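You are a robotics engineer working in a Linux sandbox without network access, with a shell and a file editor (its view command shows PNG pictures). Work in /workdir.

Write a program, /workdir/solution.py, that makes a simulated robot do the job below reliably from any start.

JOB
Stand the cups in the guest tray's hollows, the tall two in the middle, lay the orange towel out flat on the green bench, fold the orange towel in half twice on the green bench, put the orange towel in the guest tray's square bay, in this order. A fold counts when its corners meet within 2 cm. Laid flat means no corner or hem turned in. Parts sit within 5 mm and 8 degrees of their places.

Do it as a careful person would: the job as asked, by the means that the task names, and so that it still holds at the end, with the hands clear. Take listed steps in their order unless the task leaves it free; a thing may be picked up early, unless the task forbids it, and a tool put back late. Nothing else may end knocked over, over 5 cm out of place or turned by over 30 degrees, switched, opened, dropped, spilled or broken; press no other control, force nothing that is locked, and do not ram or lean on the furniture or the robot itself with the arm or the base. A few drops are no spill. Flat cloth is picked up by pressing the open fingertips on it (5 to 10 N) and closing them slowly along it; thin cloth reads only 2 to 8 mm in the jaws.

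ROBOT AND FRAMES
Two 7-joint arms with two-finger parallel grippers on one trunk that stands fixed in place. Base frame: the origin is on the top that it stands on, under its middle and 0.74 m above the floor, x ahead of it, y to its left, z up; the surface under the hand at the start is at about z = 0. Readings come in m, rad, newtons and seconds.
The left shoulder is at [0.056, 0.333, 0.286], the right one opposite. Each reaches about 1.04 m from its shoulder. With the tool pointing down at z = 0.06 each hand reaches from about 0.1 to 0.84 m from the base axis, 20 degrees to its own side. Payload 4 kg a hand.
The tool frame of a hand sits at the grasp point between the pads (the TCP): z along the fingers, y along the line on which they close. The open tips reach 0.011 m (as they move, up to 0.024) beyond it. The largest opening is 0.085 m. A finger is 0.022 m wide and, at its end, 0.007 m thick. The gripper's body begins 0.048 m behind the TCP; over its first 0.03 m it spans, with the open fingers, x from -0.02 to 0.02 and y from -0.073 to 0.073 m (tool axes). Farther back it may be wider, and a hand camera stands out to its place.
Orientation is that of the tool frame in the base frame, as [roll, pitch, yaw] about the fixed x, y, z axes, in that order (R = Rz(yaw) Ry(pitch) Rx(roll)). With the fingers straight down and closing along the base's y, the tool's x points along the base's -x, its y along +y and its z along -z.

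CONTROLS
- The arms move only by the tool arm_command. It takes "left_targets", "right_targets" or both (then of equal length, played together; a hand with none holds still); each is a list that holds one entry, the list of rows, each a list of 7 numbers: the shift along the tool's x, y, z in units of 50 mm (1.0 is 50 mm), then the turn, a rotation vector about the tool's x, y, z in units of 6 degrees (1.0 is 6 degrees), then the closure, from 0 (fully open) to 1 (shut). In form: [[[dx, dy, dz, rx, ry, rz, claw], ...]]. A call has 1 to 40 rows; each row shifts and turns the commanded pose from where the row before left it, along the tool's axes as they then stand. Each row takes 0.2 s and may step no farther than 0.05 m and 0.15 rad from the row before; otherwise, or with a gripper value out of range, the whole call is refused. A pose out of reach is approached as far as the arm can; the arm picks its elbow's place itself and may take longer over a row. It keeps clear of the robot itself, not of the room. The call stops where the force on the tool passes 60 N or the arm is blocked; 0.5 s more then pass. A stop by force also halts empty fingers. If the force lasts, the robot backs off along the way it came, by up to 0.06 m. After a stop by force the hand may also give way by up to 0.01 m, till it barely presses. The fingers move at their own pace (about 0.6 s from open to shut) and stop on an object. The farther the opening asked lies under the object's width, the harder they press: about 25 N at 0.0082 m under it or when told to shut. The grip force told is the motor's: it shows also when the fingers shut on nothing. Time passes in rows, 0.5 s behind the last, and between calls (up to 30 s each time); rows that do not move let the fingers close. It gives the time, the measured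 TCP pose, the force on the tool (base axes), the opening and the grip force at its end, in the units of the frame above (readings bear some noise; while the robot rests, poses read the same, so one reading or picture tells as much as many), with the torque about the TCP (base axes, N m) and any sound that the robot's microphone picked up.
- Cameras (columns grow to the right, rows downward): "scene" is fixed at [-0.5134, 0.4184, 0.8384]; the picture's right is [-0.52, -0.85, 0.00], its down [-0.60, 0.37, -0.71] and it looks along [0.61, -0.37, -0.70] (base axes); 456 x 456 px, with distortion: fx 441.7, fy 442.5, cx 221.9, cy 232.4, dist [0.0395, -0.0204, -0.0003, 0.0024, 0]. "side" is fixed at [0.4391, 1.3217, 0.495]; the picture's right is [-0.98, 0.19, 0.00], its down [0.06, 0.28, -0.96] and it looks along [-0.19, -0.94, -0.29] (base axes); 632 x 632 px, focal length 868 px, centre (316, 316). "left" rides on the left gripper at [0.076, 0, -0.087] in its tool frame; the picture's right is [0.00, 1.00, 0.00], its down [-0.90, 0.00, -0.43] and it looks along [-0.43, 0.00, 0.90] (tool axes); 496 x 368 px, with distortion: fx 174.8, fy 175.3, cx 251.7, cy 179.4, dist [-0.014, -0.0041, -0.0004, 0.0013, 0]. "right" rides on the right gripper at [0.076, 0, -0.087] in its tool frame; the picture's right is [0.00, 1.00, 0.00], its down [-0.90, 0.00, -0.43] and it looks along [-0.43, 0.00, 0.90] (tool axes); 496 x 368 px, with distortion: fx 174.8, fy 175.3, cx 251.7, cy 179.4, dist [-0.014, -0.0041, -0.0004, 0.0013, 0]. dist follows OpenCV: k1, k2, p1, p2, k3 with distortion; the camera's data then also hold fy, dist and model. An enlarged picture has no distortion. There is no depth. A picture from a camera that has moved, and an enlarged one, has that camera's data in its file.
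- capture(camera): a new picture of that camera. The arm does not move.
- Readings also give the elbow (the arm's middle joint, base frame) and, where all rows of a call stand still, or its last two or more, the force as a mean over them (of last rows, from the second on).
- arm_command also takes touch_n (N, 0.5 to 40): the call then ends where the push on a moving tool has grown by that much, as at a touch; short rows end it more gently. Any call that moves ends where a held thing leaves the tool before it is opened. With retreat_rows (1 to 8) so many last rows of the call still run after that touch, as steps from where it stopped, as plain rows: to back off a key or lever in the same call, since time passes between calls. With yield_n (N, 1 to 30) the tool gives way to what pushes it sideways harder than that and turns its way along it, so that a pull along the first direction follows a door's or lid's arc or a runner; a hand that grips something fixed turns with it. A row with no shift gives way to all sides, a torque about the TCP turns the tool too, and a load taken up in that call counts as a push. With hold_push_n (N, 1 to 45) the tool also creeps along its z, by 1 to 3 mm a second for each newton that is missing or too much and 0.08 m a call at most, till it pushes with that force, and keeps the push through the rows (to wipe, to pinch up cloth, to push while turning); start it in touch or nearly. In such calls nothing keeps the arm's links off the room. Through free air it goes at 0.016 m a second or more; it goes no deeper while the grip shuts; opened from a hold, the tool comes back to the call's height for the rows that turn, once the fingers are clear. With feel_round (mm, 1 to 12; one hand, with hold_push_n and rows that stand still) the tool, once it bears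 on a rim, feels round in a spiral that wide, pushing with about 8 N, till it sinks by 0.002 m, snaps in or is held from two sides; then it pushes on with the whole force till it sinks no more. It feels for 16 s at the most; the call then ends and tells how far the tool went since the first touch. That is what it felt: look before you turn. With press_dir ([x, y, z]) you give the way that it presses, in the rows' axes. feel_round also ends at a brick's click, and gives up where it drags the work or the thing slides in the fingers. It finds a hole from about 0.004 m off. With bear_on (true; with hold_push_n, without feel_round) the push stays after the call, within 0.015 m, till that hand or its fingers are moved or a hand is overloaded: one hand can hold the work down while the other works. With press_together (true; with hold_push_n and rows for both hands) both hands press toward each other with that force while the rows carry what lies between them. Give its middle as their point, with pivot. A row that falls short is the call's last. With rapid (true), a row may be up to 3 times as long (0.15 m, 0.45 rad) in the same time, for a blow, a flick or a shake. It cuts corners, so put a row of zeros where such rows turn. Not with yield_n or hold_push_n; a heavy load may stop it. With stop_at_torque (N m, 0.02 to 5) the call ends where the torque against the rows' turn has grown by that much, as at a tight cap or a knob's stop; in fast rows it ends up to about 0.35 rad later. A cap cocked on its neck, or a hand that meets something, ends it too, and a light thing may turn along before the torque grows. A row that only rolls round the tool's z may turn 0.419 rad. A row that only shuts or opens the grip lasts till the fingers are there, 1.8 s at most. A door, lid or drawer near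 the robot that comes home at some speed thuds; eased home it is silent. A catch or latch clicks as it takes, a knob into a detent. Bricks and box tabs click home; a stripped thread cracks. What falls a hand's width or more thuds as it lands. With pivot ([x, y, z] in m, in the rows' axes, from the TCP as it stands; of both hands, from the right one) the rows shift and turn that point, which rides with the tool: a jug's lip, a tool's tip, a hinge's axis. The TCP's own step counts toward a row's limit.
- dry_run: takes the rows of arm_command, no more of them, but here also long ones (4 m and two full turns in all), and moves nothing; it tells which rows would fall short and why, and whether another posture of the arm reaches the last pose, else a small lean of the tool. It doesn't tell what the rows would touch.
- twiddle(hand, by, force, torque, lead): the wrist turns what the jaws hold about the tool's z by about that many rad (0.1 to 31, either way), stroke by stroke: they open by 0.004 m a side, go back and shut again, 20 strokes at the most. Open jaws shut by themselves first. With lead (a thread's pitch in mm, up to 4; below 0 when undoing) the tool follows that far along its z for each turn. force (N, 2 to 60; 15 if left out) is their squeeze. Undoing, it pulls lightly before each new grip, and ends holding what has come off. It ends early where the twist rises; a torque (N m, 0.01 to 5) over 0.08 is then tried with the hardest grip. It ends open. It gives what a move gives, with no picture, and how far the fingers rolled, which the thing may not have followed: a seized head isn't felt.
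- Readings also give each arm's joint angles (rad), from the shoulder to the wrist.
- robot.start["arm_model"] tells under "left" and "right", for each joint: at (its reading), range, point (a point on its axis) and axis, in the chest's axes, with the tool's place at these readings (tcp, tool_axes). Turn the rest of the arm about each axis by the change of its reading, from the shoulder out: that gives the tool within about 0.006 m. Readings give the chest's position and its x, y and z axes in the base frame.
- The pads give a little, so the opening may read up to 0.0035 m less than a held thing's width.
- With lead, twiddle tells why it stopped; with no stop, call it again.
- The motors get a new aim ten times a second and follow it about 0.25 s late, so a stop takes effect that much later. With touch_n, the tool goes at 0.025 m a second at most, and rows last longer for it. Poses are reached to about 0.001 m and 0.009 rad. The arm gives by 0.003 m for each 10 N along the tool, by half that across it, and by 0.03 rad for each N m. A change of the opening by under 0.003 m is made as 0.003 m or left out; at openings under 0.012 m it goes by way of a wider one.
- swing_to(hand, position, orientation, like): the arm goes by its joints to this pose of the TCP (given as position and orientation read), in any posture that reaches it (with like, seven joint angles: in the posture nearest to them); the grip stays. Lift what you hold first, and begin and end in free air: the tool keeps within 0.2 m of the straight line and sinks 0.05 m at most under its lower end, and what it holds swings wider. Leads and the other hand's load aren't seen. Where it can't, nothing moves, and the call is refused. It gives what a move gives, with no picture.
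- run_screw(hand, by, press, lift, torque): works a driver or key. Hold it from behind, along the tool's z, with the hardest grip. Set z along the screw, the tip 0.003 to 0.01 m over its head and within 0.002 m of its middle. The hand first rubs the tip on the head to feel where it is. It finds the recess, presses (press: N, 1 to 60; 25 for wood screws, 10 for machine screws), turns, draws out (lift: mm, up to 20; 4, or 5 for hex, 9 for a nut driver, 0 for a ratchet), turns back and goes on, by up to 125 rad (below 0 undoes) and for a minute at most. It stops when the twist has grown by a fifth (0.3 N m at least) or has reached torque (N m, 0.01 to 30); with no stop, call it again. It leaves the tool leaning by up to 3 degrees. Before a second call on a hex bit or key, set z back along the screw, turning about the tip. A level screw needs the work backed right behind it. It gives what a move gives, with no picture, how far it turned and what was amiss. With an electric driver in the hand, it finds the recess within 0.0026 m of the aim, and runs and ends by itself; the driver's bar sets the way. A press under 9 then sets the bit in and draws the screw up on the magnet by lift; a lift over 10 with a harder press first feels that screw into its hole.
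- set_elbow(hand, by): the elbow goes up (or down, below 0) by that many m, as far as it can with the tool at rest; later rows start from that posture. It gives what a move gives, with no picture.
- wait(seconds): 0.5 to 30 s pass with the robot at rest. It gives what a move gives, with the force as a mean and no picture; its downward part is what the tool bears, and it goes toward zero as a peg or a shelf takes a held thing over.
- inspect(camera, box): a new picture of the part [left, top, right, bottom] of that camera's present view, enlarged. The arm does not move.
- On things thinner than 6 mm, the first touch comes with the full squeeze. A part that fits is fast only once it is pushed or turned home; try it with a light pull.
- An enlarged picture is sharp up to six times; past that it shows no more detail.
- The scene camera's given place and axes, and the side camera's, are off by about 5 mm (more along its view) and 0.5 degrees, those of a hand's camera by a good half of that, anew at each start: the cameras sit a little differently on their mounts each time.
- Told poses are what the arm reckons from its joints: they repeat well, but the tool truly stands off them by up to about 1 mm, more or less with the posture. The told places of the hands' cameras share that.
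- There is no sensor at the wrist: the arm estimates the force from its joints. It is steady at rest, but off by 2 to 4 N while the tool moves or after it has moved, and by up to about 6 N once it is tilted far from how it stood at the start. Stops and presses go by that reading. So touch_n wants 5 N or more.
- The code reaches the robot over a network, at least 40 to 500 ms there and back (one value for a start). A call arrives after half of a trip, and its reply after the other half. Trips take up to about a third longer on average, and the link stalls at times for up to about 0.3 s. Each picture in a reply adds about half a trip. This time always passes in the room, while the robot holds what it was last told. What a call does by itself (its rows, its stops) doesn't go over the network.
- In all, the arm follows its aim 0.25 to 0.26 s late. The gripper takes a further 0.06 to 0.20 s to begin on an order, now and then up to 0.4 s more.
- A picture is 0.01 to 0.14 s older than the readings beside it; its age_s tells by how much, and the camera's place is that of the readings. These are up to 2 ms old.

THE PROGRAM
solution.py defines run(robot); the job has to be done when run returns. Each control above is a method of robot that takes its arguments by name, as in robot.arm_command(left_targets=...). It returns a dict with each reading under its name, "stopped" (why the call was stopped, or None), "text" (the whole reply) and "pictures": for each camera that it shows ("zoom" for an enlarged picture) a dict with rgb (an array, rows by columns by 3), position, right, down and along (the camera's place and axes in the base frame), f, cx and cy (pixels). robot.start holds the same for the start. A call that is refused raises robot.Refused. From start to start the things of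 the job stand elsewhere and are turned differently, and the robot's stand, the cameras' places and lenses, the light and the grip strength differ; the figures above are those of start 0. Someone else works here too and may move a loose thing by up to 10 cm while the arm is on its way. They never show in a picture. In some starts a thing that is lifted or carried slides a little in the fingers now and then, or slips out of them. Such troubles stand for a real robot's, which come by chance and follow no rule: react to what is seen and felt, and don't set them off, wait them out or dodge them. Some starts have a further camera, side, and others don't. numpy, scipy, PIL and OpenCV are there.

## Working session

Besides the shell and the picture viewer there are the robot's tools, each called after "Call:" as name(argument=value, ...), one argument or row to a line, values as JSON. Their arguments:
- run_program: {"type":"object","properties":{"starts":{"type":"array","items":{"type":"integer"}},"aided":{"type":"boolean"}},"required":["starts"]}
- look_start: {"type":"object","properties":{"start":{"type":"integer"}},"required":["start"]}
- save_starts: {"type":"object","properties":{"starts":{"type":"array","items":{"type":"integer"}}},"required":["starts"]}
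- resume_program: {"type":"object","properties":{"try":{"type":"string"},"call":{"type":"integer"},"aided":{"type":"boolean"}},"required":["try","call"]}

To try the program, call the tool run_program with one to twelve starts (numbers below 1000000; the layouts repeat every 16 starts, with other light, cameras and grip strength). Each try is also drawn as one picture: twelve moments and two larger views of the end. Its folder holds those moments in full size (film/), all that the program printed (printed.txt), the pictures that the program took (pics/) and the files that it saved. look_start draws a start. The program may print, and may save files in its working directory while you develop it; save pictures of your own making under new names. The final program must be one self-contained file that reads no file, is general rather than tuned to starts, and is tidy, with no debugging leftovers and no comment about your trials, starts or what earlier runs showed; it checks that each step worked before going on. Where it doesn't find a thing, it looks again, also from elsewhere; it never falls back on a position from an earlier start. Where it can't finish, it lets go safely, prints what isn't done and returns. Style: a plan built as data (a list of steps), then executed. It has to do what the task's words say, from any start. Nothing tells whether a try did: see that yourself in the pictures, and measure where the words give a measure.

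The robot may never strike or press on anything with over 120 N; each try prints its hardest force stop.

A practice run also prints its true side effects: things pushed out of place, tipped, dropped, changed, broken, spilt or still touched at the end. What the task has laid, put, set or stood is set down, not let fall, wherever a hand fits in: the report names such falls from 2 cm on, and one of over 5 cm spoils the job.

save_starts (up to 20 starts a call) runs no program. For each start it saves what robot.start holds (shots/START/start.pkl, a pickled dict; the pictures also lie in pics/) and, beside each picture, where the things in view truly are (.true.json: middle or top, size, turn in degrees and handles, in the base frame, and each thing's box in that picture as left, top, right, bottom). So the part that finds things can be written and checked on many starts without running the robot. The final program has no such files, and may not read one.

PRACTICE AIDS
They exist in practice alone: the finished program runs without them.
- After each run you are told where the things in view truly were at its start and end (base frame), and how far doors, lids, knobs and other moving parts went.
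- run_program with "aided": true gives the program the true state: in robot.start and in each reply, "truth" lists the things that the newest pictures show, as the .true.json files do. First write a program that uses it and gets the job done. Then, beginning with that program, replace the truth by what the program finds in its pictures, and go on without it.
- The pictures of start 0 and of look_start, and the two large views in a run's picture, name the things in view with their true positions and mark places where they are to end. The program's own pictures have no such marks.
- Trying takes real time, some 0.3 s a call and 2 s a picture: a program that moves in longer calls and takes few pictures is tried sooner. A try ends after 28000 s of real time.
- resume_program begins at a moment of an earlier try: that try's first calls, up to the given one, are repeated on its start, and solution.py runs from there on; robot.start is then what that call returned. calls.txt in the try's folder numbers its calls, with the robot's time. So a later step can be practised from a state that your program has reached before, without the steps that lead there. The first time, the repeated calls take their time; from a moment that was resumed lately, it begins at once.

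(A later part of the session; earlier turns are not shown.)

View /workdir/tmp/m.png

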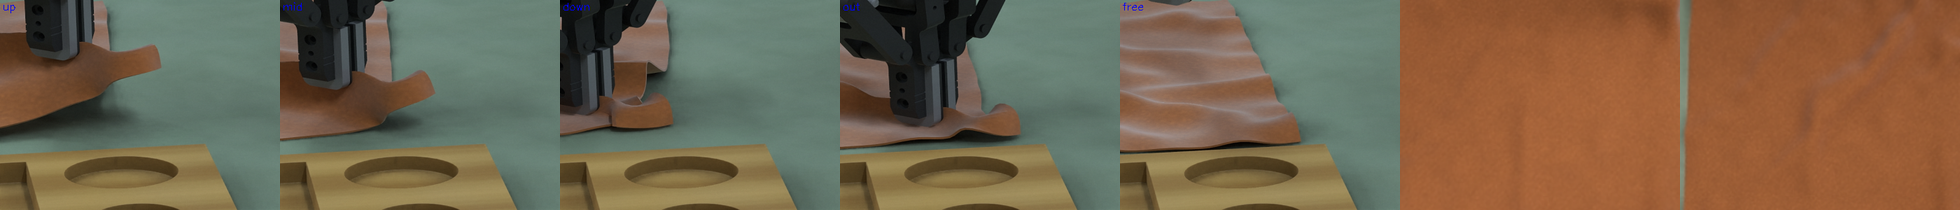

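```bash
cd /workdir; ls; ls src dev; wc -l src/*.py; cat src/10_core.py
```

```text
__pycache__
dev
pics
runs
shots
solution.py
src
start0
tmp
dev:
callno.py
core_v1.py
devhead.py
e1.py
e10.py
e10head.py
e10lib.py
e11.py
e12.py
e13.py
e14.py
e14lib.py
e15.py
e15lib.py
e16.py
e17.py
e17lib.py
e18.py
e19.py
e2.py
e20.py
e3.py
e4.py
e5.py
e6.py
e6lib.py
e7.py
e8.py
e9.py
f1.py
fake.py
fk.py
fk2.py
fk3.py
fk4.py
fold_midline.py
gapchk.py
lib0.py
mk.sh
mk2.sh
mont.py
off1.py
off2.py
off3.py
off4.py
off5.py
pack.py
passes.py
seq.py
sh.sh
slip.py
sum9.py
tips.py

src:
10_core.py
30_outline.py
40_cloth.py
45_spread.py
50_fold.py
  424 src/10_core.py
  114 src/30_outline.py
   58 src/40_cloth.py
  162 src/45_spread.py
   71 src/50_fold.py
  829 total
"""Sets out a guest tray: cups into its hollows, the towel laid flat, folded twice and put in its bay."""
from dataclasses import astuple, dataclass, replace
from functools import cached_property
from itertools import permutations, product

import cv2
import numpy as np
from scipy import ndimage
from scipy.optimize import least_squares
from scipy.spatial.transform import Rotation

HANDS = ("left", "right")
SIDE = {"left": 1.0, "right": -1.0}
OTHER = {"left": "right", "right": "left"}

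# The robot (m, rad).
MAX_OPENING = 0.085
UPPER_ARM, FOREARM, WRIST_TO_TCP = 0.42, 0.314, 0.31
WRIST_RANGE = (0.272, 0.715)         # distance from shoulder to wrist at which an arm moves freely
TURN_RANGE = (0.15, 6.1)             # heading from the arm's own bearing, toward its own side
ELBOW_SWING = 0.45                   # twist of the forearm from which on the elbow counts as swung out
LEANS = np.radians([0, 3, -3, 6, -6, 9, -9, 12, -12, 15, -15, 18, -18])
FINGERS_DOWN = np.diag([-1.0, 1.0, -1.0])
CAMERA_PLACE = np.array([0.076, 0.0, -0.087])
CAMERA_AXES = np.array([[0.0, 1.0, 0.0], [-0.9026, 0.0, -0.4305], [-0.4305, 0.0, 0.9026]]).T


class Trouble(Exception):
    """A move or a step that did not work out."""


def unit(v):
    return np.asarray(v, float) / np.linalg.norm(v)


def dist(a, b):
    return float(np.linalg.norm(np.asarray(a) - np.asarray(b)))


def bearing(v):
    return float(np.arctan2(v[1], v[0]))


def toward(angle):
    return np.array([np.cos(angle), np.sin(angle)])


def leftward(v):
    return np.array([-v[1], v[0]])


def wrap(angle, period=2 * np.pi):
    return (angle + period / 2) % period - period / 2


def at_height(xy, z):
    xy = np.asarray(xy, float)
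    return np.concatenate([xy, np.full(xy.shape[:-1] + (1,), z)], axis=-1)


def tip_reach(opening):
    """How far the fingertips stand beyond the TCP at this opening."""
    return 0.0238 - 0.0128 * (opening / MAX_OPENING) ** 3


# ---------------------------------------------------------------- moving

@dataclass(frozen=True)
class Pose:
    """A hand with its fingers down, by the place of its fingertips. The camera looks at them toward `heading` and
    the jaws close across it; `lean` carries the wrist toward the heading and `roll` to the right of it."""
    xy: np.ndarray
    z: float
    heading: float = 0.0
    opening: float = MAX_OPENING
    lean: float = 0.0
    roll: float = 0.0

    @cached_property
    def axes(self):
        return Rotation.from_euler("ZYX", [self.heading, self.lean, self.roll]).as_matrix() @ FINGERS_DOWN

    @cached_property
    def position(self):
        """Where the TCP is."""
        return at_height(self.xy, self.z) - tip_reach(self.opening) * self.axes[:, 2]

    def but(self, **changes):
        return replace(self, **changes)

    def shifted(self, by=(0.0, 0.0), up=0.0):
        return replace(self, xy=self.xy + np.asarray(by), z=self.z + up)

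    def turned(self, halves):
        """The same grip, with the hand turned by so many half turns."""
        sign = -1 if halves % 2 else 1
        return replace(self, heading=self.heading + halves * np.pi, lean=sign * self.lean, roll=sign * self.roll)

    @cached_property
    def balls(self):
        """Balls (x, y, z, radius) that fill the hand behind its fingers, the camera and the wrist."""
        knuckle = 0.026 + 0.28 * self.opening
        balls = np.array([[0, knuckle, -0.065, 0.025], [0, -knuckle, -0.065, 0.025], [*CAMERA_PLACE, 0.035],
                          [0.05, 0.02, -0.145, 0.03], [0.05, -0.02, -0.145, 0.03], [-0.038, 0, -0.115, 0.022],
                          [0, 0, -0.11, 0.045],
                          [0, 0, -0.17, 0.048], [0, 0, -0.24, 0.052], [0, 0, -WRIST_TO_TCP, 0.06]])
        balls[:, :3] = self.position + balls[:, :3] @ self.axes.T
        return balls

    def blend(self, other, f):
        return Pose(*[(1 - f) * np.asarray(a) + f * np.asarray(b) for a, b in zip(astuple(self), astuple(other))])


class Rig:
    """The robot's arms, and the left hand's camera."""

    def __init__(self, robot):
        self.robot = robot
        self.state = dict(robot.start)
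        chest = np.array(self.state["chest position"])
        self.shoulder = {h: np.array([0.06, 0.33 * SIDE[h], 0.0]) + chest for h in HANDS}
        self.lens = robot.start["pictures"].get("left")
        self.mount = np.zeros(6)
        self.far_limit = 0.64
        self.aim, self.pose = {}, {}
        for h in HANDS:
            self._take_reading(h, min(self.width(h), MAX_OPENING))

    def measured(self, hand):
        return (np.array(self.state[hand + "_position"], float),
                Rotation.from_euler("xyz", self.state[hand + "_orientation"]).as_matrix())

    def width(self, hand):
        return self.state[hand + "_width"]

    def force(self, hand):
        return np.array(self.state[hand + "_force"], float)

    def read_pose(self, hand):
        return self._pose_at(hand, self.pose[hand].opening)

    def _pose_at(self, hand, opening):
        position, axes = self.measured(hand)
        heading, lean, roll = Rotation.from_matrix(axes @ FINGERS_DOWN).as_euler("ZYX")
        tips = position + tip_reach(opening) * axes[:, 2]
        wound = bearing(position - self.shoulder[hand]) + SIDE[hand] * (np.pi - self.state[hand + "_joint angles"][6])
        return Pose(tips[:2], tips[2], wound + wrap(heading - wound), opening, lean, roll)

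    def _take_reading(self, hand, opening):
        self.aim[hand], self.pose[hand] = self.measured(hand), self._pose_at(hand, opening)

    def wrist_offset(self, hand, pose):
        return pose.position - WRIST_TO_TCP * pose.axes[:, 2] - self.shoulder[hand]

    def wrist_turn(self, hand, pose):
        return SIDE[hand] * (pose.heading - bearing(self.wrist_offset(hand, pose)))

    def reaches(self, hand, pose):
        return (WRIST_RANGE[0] <= np.linalg.norm(self.wrist_offset(hand, pose)) <= WRIST_RANGE[1]
                and TURN_RANGE[0] <= self.wrist_turn(hand, pose) <= TURN_RANGE[1])

    def leaned(self, hand, pose):
        """This pose with the least lean at which the arm reaches it, or None."""
        tries = (pose.but(lean=pose.lean + lean) for lean in LEANS)
        return next((p for p in tries if self.reaches(hand, p)), None)

    def arm_balls(self, hand, pose):
        """Balls that fill the hand and the forearm, with the elbow up."""
        out = self.wrist_offset(hand, pose)
        reach = np.linalg.norm(out)
        along = (UPPER_ARM ** 2 - FOREARM ** 2 + reach ** 2) / (2 * reach)
        up = unit([0, 0, 1] - out * out[2] / reach ** 2)
        elbow = along * out / reach + np.sqrt(max(UPPER_ARM ** 2 - along ** 2, 0)) * up
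        forearm = self.shoulder[hand] + np.linspace(out, elbow, 7)[1:]
        return np.vstack([pose.balls, at_height(forearm, 0.052)])

    def gap(self, ways):
        """The least room between the two arms as they go through their poses together."""
        pairs = ((self.arm_balls("left", p), self.arm_balls("right", q)) for p, q in zip(ways["left"], ways["right"]))
        return min((np.linalg.norm(a[:, None, :3] - b[:, :3], axis=-1) - a[:, 3:] - b[:, 3]).min() for a, b in pairs)

    def fits(self, hand, way):
        """Each way to turn these poses by half turns and lean them so that the arm reaches them all, with its cost."""
        for halves in range(-3, 4):
            poses = [p.turned(halves) for p in way]
            if all(-0.5 < self.wrist_turn(hand, p) < 7 for p in poses):
                poses = [self.leaned(hand, p) for p in poses]
                if all(poses):
                    far_side = max((p.balls[:, 0] + p.balls[:, 3]).max() for p in poses) - self.far_limit
                    yield (max(abs(p.lean) for p in poses) + 20 * max(far_side, 0)
                           + 0.02 * abs(poses[0].heading - self.pose[hand].heading)), poses

    def fit(self, hand, way):
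        """The easiest of these, or None."""
        return min(self.fits(hand, way), key=lambda fit: fit[0], default=(None, None))[1]

    def easiest_pair(self, choices, join=lambda ways: ways):
        """Of each hand's (cost, poses), the cheapest two that keep the arms apart, or None.
        `join` adapts the two ways to each other."""
        pairs = sorted(product(choices["left"], choices["right"]), key=lambda pair: pair[0][0] + pair[1][0])
        for room in (0.02, 0.006):
            for left, right in pairs[:40 if room > 0.01 else 300]:
                ways = join({"left": left[1], "right": right[1]})
                if self.gap(ways) > room:
                    return ways
        return None

    def fit_all(self, ways):
        """These ways of one or both hands, fitted to the arms."""
        if len(ways) == 2:
            fitted = self.easiest_pair({h: list(self.fits(h, way)) for h, way in ways.items()})
        else:
            fitted = {h: self.fit(h, way) for h, way in ways.items()}
        if not (fitted and all(fitted.values())):
            raise Trouble("the hands do not get there")
        return fitted

    def _poses(self, ways, step):
        poses = {h: [self.pose[h]] for h in ways}
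        for goals in zip(*ways.values()):
            legs = [(poses[h][-1], goal) for h, goal in zip(ways, goals)]
            count = max(max(dist(a.position, b.position) / step,
                            dist((a.heading, a.lean, a.roll), (b.heading, b.lean, b.roll)) / 0.125) for a, b in legs)
            count = max(1, int(np.ceil(count - 1e-6)))
            for h, (a, b) in zip(ways, legs):
                poses[h] += [a.blend(b, (i + 1) / count) for i in range(count)]
        return {h: p[1:] for h, p in poses.items()}

    def _rows(self, hand, poses):
        position, axes = self.aim[hand]
        rows = []
        for pose in poses:
            shift = axes.T @ (pose.position - position) / 0.05
            turn = Rotation.from_matrix(axes.T @ pose.axes).as_rotvec() / np.radians(6)
            claw = np.clip(1 - pose.opening / MAX_OPENING, 0, 1)
            rows.append([float(v) for v in (*shift, *turn, claw)])
            position, axes = pose.position, pose.axes
        return [rows]

    def call(self, control, **arguments):
        try:
            reply = getattr(self.robot, control)(**arguments)
        except self.robot.Refused as refusal:
            raise Trouble(f"{control} was refused ({refusal})")
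        self.state.update(reply)
        note_reply(self, control, reply)  # DEV
        return reply

    def move(self, ways, step=0.04, pressing=False, **options):
        """Take each hand through its list of poses, together. Returns True where a touch or a lost
        load ended the move early; raises Trouble where an arm was blocked or fell short."""
        poses = self._poses(ways, step)
        for first in range(0, len(next(iter(poses.values()))), 40):
            part = {h: p[first:first + 40] for h, p in poses.items()}
            reply = self.call("arm_command", **{h + "_targets": self._rows(h, p) for h, p in part.items()}, **options)
            astray = max(dist(self.measured(h)[0], p[-1].position) for h, p in part.items()) > 0.012
            for h, p in part.items():
                if reply["stopped"] or astray:
                    self._take_reading(h, p[-1].opening)
                else:
                    self._arrive(h, p[-1], 0.0 if pressing else 0.5)
            if reply["stopped"] and "blocked" not in reply["stopped"]:
                return True
            if reply["stopped"] or astray:
                raise Trouble("an arm did not get to its pose")
        return False

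    def _arrive(self, hand, goal, share):
        """Keep track of the pose that the robot aims at, which the next rows start from."""
        position, axes = self.measured(hand)
        lag = Rotation.from_matrix(goal.axes.T @ axes).as_rotvec()
        self.aim[hand] = (goal.position + share * (position - goal.position),
                          goal.axes @ Rotation.from_rotvec(share * lag).as_matrix())
        self.pose[hand] = goal

    def go(self, hand, *poses, **options):
        return self.move({hand: list(poses)}, **options)

    def round_shoulder(self, hand, start, end, f):
        """The pose at share f of the way from start to end, on a curve round the shoulder."""
        a, b = start.xy - self.shoulder[hand][:2], end.xy - self.shoulder[hand][:2]
        out = (1 - f) * np.linalg.norm(a) + f * np.linalg.norm(b)
        return start.blend(end, f).but(xy=self.shoulder[hand][:2] + out * toward((1 - f) * bearing(a) + f * bearing(b)))

    def travel(self, goals, height=0.11):
        """Take the hands to these poses over everything on the bench."""
        ways = {}
        for h, goal in goals.items():
            start, end = (p.but(z=max(p.z, height)) for p in (self.pose[h], goal))
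            ways[h] = [start] + [self.round_shoulder(h, start, end, f) for f in (0.25, 0.5, 0.75, 1.0)] + [goal]
        self.move(ways, step=0.042)
        for h in goals:
            self.raise_elbow(h)

    def raise_elbow(self, hand):
        """Bring the elbow back over the arm if it has swung out."""
        if abs(self.state[hand + "_joint angles"][4]) > ELBOW_SWING:
            self.call("set_elbow", hand=hand, by=0.3)
            self._take_reading(hand, self.pose[hand].opening)

    def parked(self, hand, heading):
        return Pose(np.array([0.38, 0.48 * SIDE[hand]]), 0.22, SIDE[hand] * np.clip(SIDE[hand] * heading, 0.7, 6.3))

    def park(self, hand):
        goal = self.parked(hand, self.pose[hand].heading)
        if dist(self.pose[hand].position, goal.position) > 0.01:
            self.travel({hand: goal})

    def approach(self, goals):
        """Travel so that the hands do their turning while they are well apart."""
        self.park("right")
        if "right" not in goals:
            return self.travel(goals)
        left = goals.get("left", self.parked("left", self.pose["left"].heading))
        self.travel({"left": left, "right": self.parked("right", goals["right"].heading)})
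        self.travel({"right": goals["right"]})

    def unwind(self):
        """Bring both arms to the posture that all moves reckon with: shoulder forward, elbow up."""
        for h in HANDS:
            angles = self.state[h + "_joint angles"]
            if angles[1] < 0 or angles[5] < 0 or max(abs(angles[2]), abs(angles[4])) > 2.2:
                ready = Pose(self.pose[h].xy, 0.3, SIDE[h] * 1.0 + bearing(self.wrist_offset(h, self.pose[h])))
                self.call("swing_to", hand=h, position=ready.position.tolist(), like=[0, 0.4, 0, 1.5, 0, 1.3, np.pi - 1.0],
                          orientation=Rotation.from_matrix(ready.axes).as_euler("xyz").tolist())
                self._take_reading(h, MAX_OPENING)

    def picture(self):
        return Picture(self.call("capture", camera="left")["pictures"]["left"], self.mount)

    def close_up(self, points):
        """An enlarged picture that holds these points."""
        position, axes = self.measured("left")
        seen = (points - position - axes @ CAMERA_PLACE) @ axes @ CAMERA_AXES
        pixels = [self.lens["cx"], self.lens["cy"]] + self.lens["f"] * seen[:, :2] / np.maximum(seen[:, 2:], 0.02)
        size = np.array(self.lens["rgb"].shape[1::-1])
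        low = np.clip(pixels.min(0), 0, size - 40)
        high = np.clip(pixels.max(0), low + 40, size)
        return Picture(self.call("inspect", camera="left", box=[int(v) for v in (*low, *high)])["pictures"]["zoom"], self.mount)


# ---------------------------------------------------------------- pictures

class Picture:
    """A picture with its camera. `mount` corrects the camera's told place (m) and axes (rad)."""

    def __init__(self, data, mount=None):
        self.data = data
        self.rgb = np.asarray(data["rgb"], np.float32)
        self.axes = np.stack([data["right"], data["down"], data["along"]], axis=1).astype(float)
        self.position = np.array(data["position"], float)
        if mount is not None:
            self.position = self.position + self.axes @ mount[:3]
            self.axes = self.axes @ Rotation.from_rotvec(mount[3:]).as_matrix()
        self.focal = np.array([data["f"], data.get("fy", data["f"])])
        self.centre = np.array([data["cx"], data["cy"]])

    def project(self, points):
        seen = (points - self.position) @ self.axes
        depth = np.maximum(seen[..., 2], 1e-3)
        x, y = np.clip(seen[..., 0] / depth, -2, 2), np.clip(seen[..., 1] / depth, -2, 2)
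        if self.data.get("dist") is not None:
            k1, k2, p1, p2, k3 = self.data["dist"]
            r2 = x * x + y * y
            k = 1 + r2 * (k1 + r2 * (k2 + r2 * k3))
            x, y = (x * k + 2 * p1 * x * y + p2 * (r2 + 2 * x * x), y * k + p1 * (r2 + 2 * y * y) + 2 * p2 * x * y)
        return self.centre + self.focal * np.stack([x, y], axis=-1)

    def on_plane(self, pixels, z):
        """Where pixels of an enlarged picture lie at height z."""
        rays = at_height((pixels - self.centre) / self.focal, 1.0) @ self.axes.T
        return (self.position + rays * ((z - self.position[2]) / rays[..., 2])[..., None])[..., :2]

    def sample(self, points):
        """The colours at a grid of points, and which of these are in the picture."""
        pixels = self.project(points).astype(np.float32)
        inside = np.all((pixels >= 1) & (pixels <= np.array(self.rgb.shape[1::-1]) - 2), axis=-1)
        colours = cv2.remap(self.rgb, pixels[..., 0], pixels[..., 1], cv2.INTER_LINEAR, borderMode=cv2.BORDER_REPLICATE)
        return colours, inside


def redness(rgb):
    return np.log((rgb[..., 0] + 3) / (rgb[..., 1] + 3))


def yellowness(rgb):
    return np.log((rgb[..., 1] + 3) / (rgb[..., 2] + 3))


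class TopView:
    """A picture laid out on the plane at height z: rows run along x, columns along y."""

    def __init__(self, picture, centre, half, z, cell=0.001):
        self.picture, self.cell = picture, cell
        self.origin = np.asarray(centre, float) - half
        counts = np.round(2 * np.broadcast_to(half, 2) / cell).astype(int) + 1
        self.grid = self.origin + cell * np.stack(np.indices(counts), axis=-1)
        self.rgb, self.seen = picture.sample(at_height(self.grid, z))
        smooth = cv2.GaussianBlur(self.rgb, (0, 0), 0.8)
        red, yellow = redness(smooth), yellowness(smooth)
        green = self.seen & (red < 0.08) & (red > -0.25) & (yellow - red > 0.13)
        self.bench = np.median(smooth[green], axis=0) if green.sum() > 200 else np.array([130.0, 140.0, 118.0])
        self.red = red - redness(self.bench)
        self.yellow = yellow - yellowness(self.bench)

    def place(self, cells):
        return self.origin + self.cell * np.asarray(cells, float)

    def value(self, field, xy):
        cells = (np.asarray(xy) - self.origin) / self.cell
        return ndimage.map_coordinates(np.asarray(field, np.float32), np.moveaxis(cells, -1, 0), order=1)


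def square(centre, half, z):
    return at_height(centre + half * np.array([[1, 1], [1, -1], [-1, -1], [-1, 1]]), z)


def disc(radius):
    return cv2.getStructuringElement(cv2.MORPH_ELLIPSE, (2 * radius + 1, 2 * radius + 1))


def opened(mask, radius):
    return cv2.morphologyEx(mask.astype(np.uint8), cv2.MORPH_OPEN, disc(radius)) > 0
```

```bash
cd /workdir; cat src/30_outline.py src/40_cloth.py
```

```text
# ---------------------------------------------------------------- seeing the towel

TOWEL_SIDE = 0.275


class Outline:
    """The towel's outline on a top view, counter-clockwise in steps of 2 mm."""

    def __init__(self, view, mask):
        self.view, self.mask = view, mask
        self.area = mask.sum() * view.cell ** 2
        self.centre = view.grid[mask].mean(axis=0)
        self.whole = not (ndimage.binary_dilation(mask, iterations=3) & ~ndimage.binary_erosion(view.seen)).any()
        contours, _ = cv2.findContours(mask.astype(np.uint8), cv2.RETR_EXTERNAL, cv2.CHAIN_APPROX_NONE)
        line = view.place(max(contours, key=len)[:, 0, ::-1])
        if cv2.contourArea(line.astype(np.float32), True) < 0:
            line = line[::-1]
        line = ndimage.gaussian_filter1d(line, 1.0, axis=0, mode="wrap")
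        line = np.vstack([line, line[:1]])
        run = np.concatenate([[0], np.cumsum(np.linalg.norm(np.diff(line, axis=0), axis=1))])
        self.line = np.stack([np.interp(np.arange(0, run[-1], 0.002), run, line[:, k]) for k in (0, 1)], axis=1)

    def angles(self, steps):
        """The inner angle at each point of the outline, between the points so many steps before and after."""
        ahead, behind = np.roll(self.line, -steps, 0) - self.line, np.roll(self.line, steps, 0) - self.line
        return (np.arctan2(behind[:, 1], behind[:, 0]) - np.arctan2(ahead[:, 1], ahead[:, 0])) % (2 * np.pi)

    def tips(self):
        """Indices of the points where the outline comes to a tip."""
        angle = (self.angles(7) + self.angles(14)) / 2
        sharpest = ndimage.minimum_filter1d(angle, 21, mode="wrap")
        return np.flatnonzero((angle == sharpest) & (angle < np.radians(140)))

    def inward(self, index):
        near = self.line[np.arange(index - 16, index + 17) % len(self.line)]
        return unit(near.mean(axis=0) - self.line[index])

    def stretch(self, first, last):
        return self.line[np.arange(first, first + (last - first) % len(self.line) + 1) % len(self.line)]

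    @cached_property
    def quad(self):
        return fit_quad(self.line)

    @cached_property
    def corners(self):
        """The points of the outline that are nearest to the quad's corners."""
        return self.line[np.linalg.norm(self.line[:, None] - self.quad, axis=-1).argmin(axis=0)]

    @property
    def sides(self):
        return np.linalg.norm(np.roll(self.corners, -1, 0) - self.corners, axis=1)

    @property
    def lacks(self):
        """For each corner of the quad, how far short of it the cloth ends."""
        return np.linalg.norm(self.corners - self.quad, axis=1)

    def cover(self, points):
        """The share of each row of points that lies on cloth."""
        return self.view.value(self.mask, points).mean(axis=-1)


def find_towel(view, tray=None):
    """The outline of the largest orange patch. Over the tray only a full orange counts, as the wood is near it."""
    strong = opened((view.red > 0.45) & (view.yellow > 0.1) & view.seen, max(1, round(0.004 / view.cell)))
    weak = (view.red > 0.24) & (view.yellow > -0.05) & view.seen
    if tray is not None:
        wood = tray.covers(view.grid, 0.012)
        weak &= ~wood | (ndimage.binary_dilation(strong, disc(max(1, round(0.003 / view.cell)))) & (view.red > 0.42))
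    labels, count = ndimage.label(opened(weak, 1))
    if count == 0:
        return None
    seeds = ndimage.sum(strong, labels, np.arange(1, count + 1)) * view.cell ** 2
    if seeds.max() < 0.003:
        return None
    return Outline(view, ndimage.binary_fill_holes(labels == 1 + np.argmax(seeds)))


def rank_edges(outline):
    """Pairs of tips, likeliest first, that may be the two ends of one hem."""
    tips, angle = outline.tips(), outline.angles(14)
    ranked = []
    for first, last in permutations(tips, 2):
        a, b = outline.line[first], outline.line[last]
        between, span = outline.stretch(first, last), dist(a, b)
        if span < 0.15 or 0.002 * len(between) > 1.6 * span:
            continue
        inward = (between - a) @ leftward(unit(b - a))
        crooked = 0.5 * np.abs(inward).mean() + 2.5 * np.maximum(inward, 0).mean()
        blunt = sum(max(0.0, angle[i] - np.radians(95)) for i in (first, last))
        misfit = max(0.4 * (TOWEL_SIDE - span), 2 * (span - TOWEL_SIDE - 0.008), 0)
        ranked.append((crooked + 0.03 * blunt + misfit, first, last))
    return sorted(ranked)


def fit_quad(line):
    """The four corners, counter-clockwise, where straight lines along an outline's four sides meet."""
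    corners = cv2.boxPoints(cv2.minAreaRect((1000 * line).astype(np.float32))).astype(float) / 1000
    if cv2.contourArea(corners.astype(np.float32), True) < 0:
        corners = corners[::-1]
    for band in (0.03, 0.012, 0.006):
        sides = []
        for a, b in zip(corners, np.roll(corners, -1, 0)):
            along = (line - a) @ unit(b - a) / dist(a, b)
            near = line[(along > 0.12) & (along < 0.88) & (np.abs((line - a) @ leftward(unit(b - a))) < band)]
            if len(near) < 10:
                near = np.array([a, b])
            dx, dy, x, y = cv2.fitLine((1000 * near).astype(np.float32), cv2.DIST_L1, 0, 0.01, 0.001).ravel()
            sides.append([-dy, dx, (dx * y - dy * x) / 1000])
        sides = np.array(sides, float)
        corners = np.array([np.linalg.lstsq(sides[[k - 1, k], :2], sides[[k - 1, k], 2], rcond=None)[0] for k in range(4)])
    return corners

# ---------------------------------------------------------------- handling cloth

LAYER = 0.0012                       # thickness of one layer of the towel
PRESS = 0.003                        # how far under the touch the fingertips aim, for about 6 N
CLOSING = 0.007                      # how far the jaws close in one row of a pinch


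def together(ways, index):
    return {h: way[index] for h, way in ways.items()}


def press_on(rig, poses, layers, depth):
    """Bring the fingertips down on so many layers of cloth; gives the poses that press `depth` under the touch."""
    rig.approach({h: p.but(z=0.1) for h, p in poses.items()})
    rig.move({h: [p.but(z=layers * LAYER + above) for above in (0.018, 0.006, -0.0027)] for h, p in poses.items()}, pressing=True)
    return {h: p.but(z=rig.read_pose(h).z - depth) for h, p in poses.items()}


def pinch(rig, grips, stays, layers=1, depth=PRESS, closing=CLOSING):
    """Press the open fingertips on the cloth and close them along it; gives the hands that then hold it.
    `stays` points to the finger that stays in place, or is zero where both move."""
    rows = round(max(p.opening for p in grips.values()) / closing)
    ways = {}
    for h, start in press_on(rig, grips, layers, depth).items():
        shut = start.shifted(stays[h] * start.opening / 2).but(opening=0.0)
        ways[h] = ([start.blend(shut, f) for f in np.linspace(0, 1, rows + 1)]
                   + [shut.shifted(up=up) for up in (depth, depth + 0.002, 0.01, 0.025)])
    rig.move(ways)
    note('HELD', [rig.width(h) for h in grips]); show(rig, 'pinched')  # DEV
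    return [h for h in grips if holds(rig, h, layers)]


def holds(rig, hand, layers=1):
    return rig.width(hand) > LAYER * (layers - 0.6)


def smooth_out(rig, openings, stays, layers=1):
    """Let go with the fingertips pressed on the cloth, which draws the pinched ridge flat."""
    rows = max(4, round(max(openings.values()) / 0.009))
    ways = {}
    for h, opening in openings.items():
        shut = rig.pose[h].but(z=layers * LAYER - 0.0012)
        apart = shut.shifted(-stays[h] * opening / 2).but(opening=opening)
        ways[h] = [shut.blend(apart, f) for f in np.linspace(0, 1, rows + 1)] + [apart.shifted(up=up) for up in (0.002, 0.02, 0.08)]
    rig.move(ways)
    show(rig, 'released')  # DEV


def inner_fingers(grips):
    """For each hand, the way to its finger that is nearer to the other hand."""
    middle = np.mean([p.xy for p in grips.values()], axis=0)
    across = {h: leftward(toward(p.heading)) for h, p in grips.items()}
    return {h: across[h] * np.sign(across[h] @ (middle - p.xy)) for h, p in grips.items()}


def both_fingers(grips):
    return {h: np.zeros(2) for h in grips}
```

```bash
cd /workdir; cat src/45_spread.py src/50_fold.py
```

```text
# ---------------------------------------------------------------- laying the towel flat

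PINCH = 0.035                        # opening of the jaws for a pinch of one layer
HANG = 0.305                         # height from which the towel hangs free by an edge
HANG_BY_CORNER = 0.41
LAYING = ((0.0, 0.275), (0.025, 0.245), (0.07, 0.205), (0.27, 0.016), (0.29, 0.006))  # run, height


def spots_near(outline, index, heading):
    """Grips near a tip of the outline that have cloth under and between both fingers, with their costs."""
    pad = np.array(list(product((-0.009, -0.003, 0.003, 0.009), (PINCH / 2 + 0.002, PINCH / 2 + 0.008))))
    between = np.array(list(product((-0.009, 0, 0.009), np.linspace(-PINCH / 2, PINCH / 2, 7))))
    offsets = 0.003 * np.array(list(product(range(-18, 19), repeat=2)))
    places = outline.line[index] + offsets[np.argsort(np.linalg.norm(offsets, axis=1))]
    spots = []
    for turn in np.radians(range(-60, 61, 15)):
        axes = np.array([toward(heading + turn), leftward(toward(heading + turn))])
        covered = [outline.cover(places[:, None] + part @ axes) for part in (between, pad, -pad)]
        good = places[(covered[0] > 0.95) & (covered[1] > 0.7) & (covered[2] > 0.7)]
        spots += [(dist(place, outline.line[index]) + 0.006 * abs(turn), Pose(place, 0.0, heading + turn, PINCH))
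                  for place in good[:81:40]]
    return sorted(spots, key=lambda spot: spot[0])


@dataclass
class Edge:
    """An edge of the towel to lift it by: the outline's points at its ends, by hand."""
    outline: Outline
    ends: dict
    inward: np.ndarray
    clean: bool

    @property
    def middle(self):
        return self.outline.line[list(self.ends.values())].mean(axis=0)

    @property
    def along(self):
        return unit(self.outline.line[self.ends["left"]] - self.outline.line[self.ends["right"]])

    @property
    def heading(self):
        return bearing(self.along) - np.pi / 2

    @property
    def onward(self):
        """Whether the edge gets laid away from the robot (1) or toward it (-1), so that the same face stays up."""
        return -np.sign(self.inward @ toward(self.heading))

    def spots(self, hand):
        if not self.clean:
            return spots_near(self.outline, self.ends[hand], self.heading)
        end, along = self.outline.line[self.ends[hand]], -SIDE[hand] * self.along
        return [(deeper, Pose(end + (0.026 + deeper) * along + (0.012 + deeper / 2) * self.inward, 0.0, self.heading, PINCH))
                for deeper in (0.0, 0.009, 0.018)]

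    def way(self, hand, grip, centre):
        """The poses of one hand: pinch, turn the edge square to the robot, hang, lay down."""
        half = dist(*self.outline.line[list(self.ends.values())]) / 2 - 0.04
        start = centre - [0.165 * self.onward, 0]
        across = leftward(toward(grip.heading))
        shut = grip.shifted(-SIDE[hand] * np.sign(across @ self.along) * across * PINCH / 2).but(opening=0.0)
        turning = [Pose((1 - f) * self.middle + f * start + SIDE[hand] * half * leftward(toward((1 - f) * self.heading)),
                        0.11 + f * (HANG - 0.11), grip.heading - f * self.heading, 0.0, (1 - f) * grip.lean)
                   for f in np.linspace(0, 1, 4)]
        return [grip, shut] + turning + [turning[-1].shifted([self.onward * run, 0]).but(z=z) for run, z in LAYING]


@dataclass
class Laid:
    """What the hands know of the edge that they laid down last."""
    middle: np.ndarray
    onward: float
    trusted: bool                    # it was a single hem, and laying it once more is worth a try

    def is_same(self, edge):
        return dist(edge.middle, self.middle) < 0.06


def likely_edges(outline, laid):
    """The outline's edges, those first that most likely are one hem from corner to corner."""
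    edges = []
    for cost, first, last in rank_edges(outline):
        a, b = outline.line[first], outline.line[last]
        ends = dict(zip(("right", "left"), sorted((first, last), key=lambda i: bearing(outline.line[i] + [0.1, 0]))))
        edge = Edge(outline, ends, leftward(unit(b - a)), cost < 0.012 and dist(a, b) > 0.25)
        if laid and laid.is_same(edge):
            cost += -0.01 if laid.trusted else 0.04
        edges.append((cost, edge))
    return [edge for _, edge in sorted(edges, key=lambda pair: pair[0])]


def held_apart(ways, span):
    """These ways, with the hands so far apart from the lift on."""
    middles = [(p.xy + q.xy) / 2 for p, q in zip(*ways.values())]
    return {h: way[:2] + [p.but(xy=m + span / 2 * unit(p.xy - m)) for p, m in zip(way[2:], middles[2:])] for h, way in ways.items()}


def plan_spread(rig, edge, centre, allowed):
    """The cheapest pair of ways for this edge that keeps the arms apart, or None."""
    choices = {h: [] for h in HANDS}
    for h in HANDS:
        spots = [spot for spot in edge.spots(h) if allowed(spot[1])][:4]
        for (cost, grip), lean in product(spots, (0, 0.12, -0.12)):
            choices[h] += [(cost + 0.04 * effort, way) for effort, way in rig.fits(h, edge.way(h, grip.but(lean=lean), centre))]
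    slack = 0.006 if edge.clean else 0.0
    return rig.easiest_pair(choices, lambda ways: held_apart(ways, dist(ways["left"][1].xy, ways["right"][1].xy) + slack))


def spread(job, edge, ways):
    """Lift the towel by both ends of an edge, draw that edge taut and lay the towel down, dragging it out."""
    rig, grips = job.rig, together(ways, 0)
    holding = pinch(rig, grips, inner_fingers(grips))
    if len(holding) < 2:
        job.missed += [grips[h].xy for h in HANDS if h not in holding]
        return smooth_out(rig, {h: 0.04 for h in HANDS}, inner_fingers(grips))
    hem = edge.clean and max(rig.width(h) for h in HANDS) < 2.3 * LAYER
    again = job.laid is not None and job.laid.is_same(edge)
    job.missed, job.laid = [], Laid((ways["left"][-1].xy + ways["right"][-1].xy) / 2, edge.onward, hem and not again)
    rig.move({h: way[2:6] for h, way in ways.items()}, step=0.035)
    show(rig, 'hang')  # DEV
    if not edge.clean and all(holds(rig, h) for h in HANDS):
        rig.move({h: way[5:6] for h, way in held_apart(ways, 0.29).items()}, step=0.003, touch_n=6)
        ways = held_apart(ways, dist(rig.pose["left"].xy, rig.pose["right"].xy) - 0.002)
        note('SPAN', dist(rig.pose["left"].xy, rig.pose["right"].xy))  # DEV
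    holding = [h for h in HANDS if holds(rig, h)]
    if len(holding) == 2:
        rig.move({h: way[6:] for h, way in ways.items()}, step=0.025)
        smooth_out(rig, {h: PINCH for h in HANDS}, inner_fingers(rig.pose))
    elif holding:
        job.laid = None
        rig.park(OTHER[holding[0]])
        rig.go(holding[0], *held_apart(ways, 0.001)[holding[0]][6:], step=0.025)
        smooth_out(rig, {holding[0]: PINCH}, both_fingers(holding))


def hang_out(job, tips):
    """Lift the towel by its top layer at one of these tips, so that it falls open, and lay it down at length."""
    rig, towel = job.rig, job.towel
    start = job.work - [0.23, 0]
    for index, hand in product(tips, ("right", "left")):
        outward = -towel.inward(index)
        spots = [spot for _, spot in spots_near(towel, index, bearing(outward) + np.pi / 2) if job.allows(spot)]
        if not spots:
            continue
        grip = spots[0].but(opening=PINCH - 0.004)
        shut = grip.but(opening=0.0)
        hanging = shut.but(xy=start, z=HANG_BY_CORNER, heading=grip.heading - wrap(bearing(outward)))
        laying = ((0.02, 0.36), (0.08, 0.32), (0.36, 0.016), (0.38, 0.006))
        way = rig.fit(hand, [grip, shut.but(z=0.2), shut.blend(hanging, 0.5).but(xy=job.work, z=0.36), hanging]
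                      + [hanging.shifted([run, 0]).but(z=z) for run, z in laying])
        if way:
            break
    else:
        raise Trouble("no hand gets to a corner of the towel")
    if pinch(rig, {hand: way[0]}, both_fingers([hand])):
        job.missed, job.laid = [], None
        rig.go(hand, *way[1:], step=0.03)
    else:
        job.missed.append(grip.xy)
    smooth_out(rig, {hand: PINCH}, both_fingers([hand]))

# ---------------------------------------------------------------- folding the towel

AHEAD, LEFT = np.eye(2)
BITE = 0.036                         # how far inside a hem the finger that pins the cloth comes down
CLEAR = 0.014                        # how far outside it the finger that sweeps it up does
ARC = 0.057                          # how high a hem rises over the ends of its way


def from_side(quad, way):
    """The quad's corners, starting with those of the side that faces this way."""
    return np.roll(quad, -np.argmax((quad + np.roll(quad, -1, 0)) @ way), 0)


def hem_grip(point, inward, layers):
    """Open jaws astride a hem, one finger on the cloth and the other, a little lower, on the bench."""
    opening = BITE + CLEAR
    return Pose(point + inward * (BITE - opening / 2), 0.0, bearing(inward) + np.pi / 2, opening, roll=-layers * 0.001 / opening)


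def let_go(rig, hands, opening=0.03):
    apart = {h: rig.pose[h].but(opening=opening) for h in hands}
    rig.move({h: [rig.pose[h].blend(p, 0.5), p, p, p.but(z=0.05), p.but(z=0.09)] for h, p in apart.items()})


def stroke(rig, poses, way, z):
    """Stroke with shut fingers over these places toward `way`, which lays down a hem that stands up."""
    rig.move({h: [p.shifted(way * run).but(z=height, opening=0.0) for run, height in (
        (-0.035, 0.08), (-0.035, 0.03), (-0.035, z + 0.003), (0.04, z), (0.04, 0.08))] for h, p in poses.items()}, step=0.015)


def fold_over(rig, quad, way, shares, layers, short=0.010):
    """Turn the side of the towel that faces away from `way` over onto the opposite one, like a page.
    Each hand takes it at its share of that side's length."""
    a, b, c, d = from_side(quad, -way)
    inward, outward = leftward(unit(b - a)), leftward(unit(c - d))
    ways = {}
    for h, share in shares.items():
        grip = hem_grip(a + share * (b - a), inward, layers)
        start = grip.shifted(inward * grip.opening / 2).but(z=0.02, opening=0.0)
        end = Pose((c + d) / 2 + (share - 0.5) * dist(a, b) * unit(c - d) - outward * (BITE + short), 0.012 + 0.002 * layers,
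                   grip.heading + wrap(bearing(outward) - bearing(inward)), 0.0)
        ways[h] = [grip] + [start.blend(end, (1 - np.cos(t)) / 2).shifted(up=ARC * np.sin(t)) for t in np.linspace(0, np.pi, 17)[1:]]
    ways = rig.fit_all(ways)
    holding = pinch(rig, together(ways, 0), {h: inward for h in ways}, layers)
    if len(holding) < len(ways):
        rig.move({h: [rig.pose[h].but(z=0.01)] for h in ways})
        return let_go(rig, ways)
    rig.move({h: poses[1:] for h, poses in ways.items()}, step=0.02)
    gaps(rig, 'laid', way)  # DEV
    let_go(rig, ways)
    gaps(rig, 'opened', way)  # DEV
    stroke(rig, together(ways, -1), outward, 0.003 + 0.003 * layers)


def carry_to_bay(job, release=0):
    """Take the packet by its fold and draw it over the tray's rim into the bay."""
    rig = job.rig
    a, b, _, _ = from_side(job.towel.quad, LEFT)
    inward = leftward(unit(b - a))
    grip = hem_grip((a + b) / 2, inward, 4)
    lifted = grip.shifted(inward * grip.opening / 2 + 0.02 * LEFT).but(z=0.045, opening=0.0, roll=0.0)
    end = Pose(job.tray.bay + LEFT * (0.069 - 0.6 * BITE), 0.021, 0.0, 0.0)
    way = rig.fit_all({"left": [grip, lifted] + [end.shifted(-LEFT * run).but(z=z) for run, z in (
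        (0.2, 0.055), (0.08, 0.05), (0.02, 0.027), (0, 0.021))]})["left"]
    pinch(rig, {"left": way[0]}, {"left": inward}, 4)
    gaps(rig, 'pinched', LEFT)  # DEV
    rig.go("left", *way[1:], step=0.02)
    gaps(rig, 'laid', LEFT)  # DEV
    let_go(rig, ["left"], 0.036)
    gaps(rig, 'opened', LEFT)  # DEV
```

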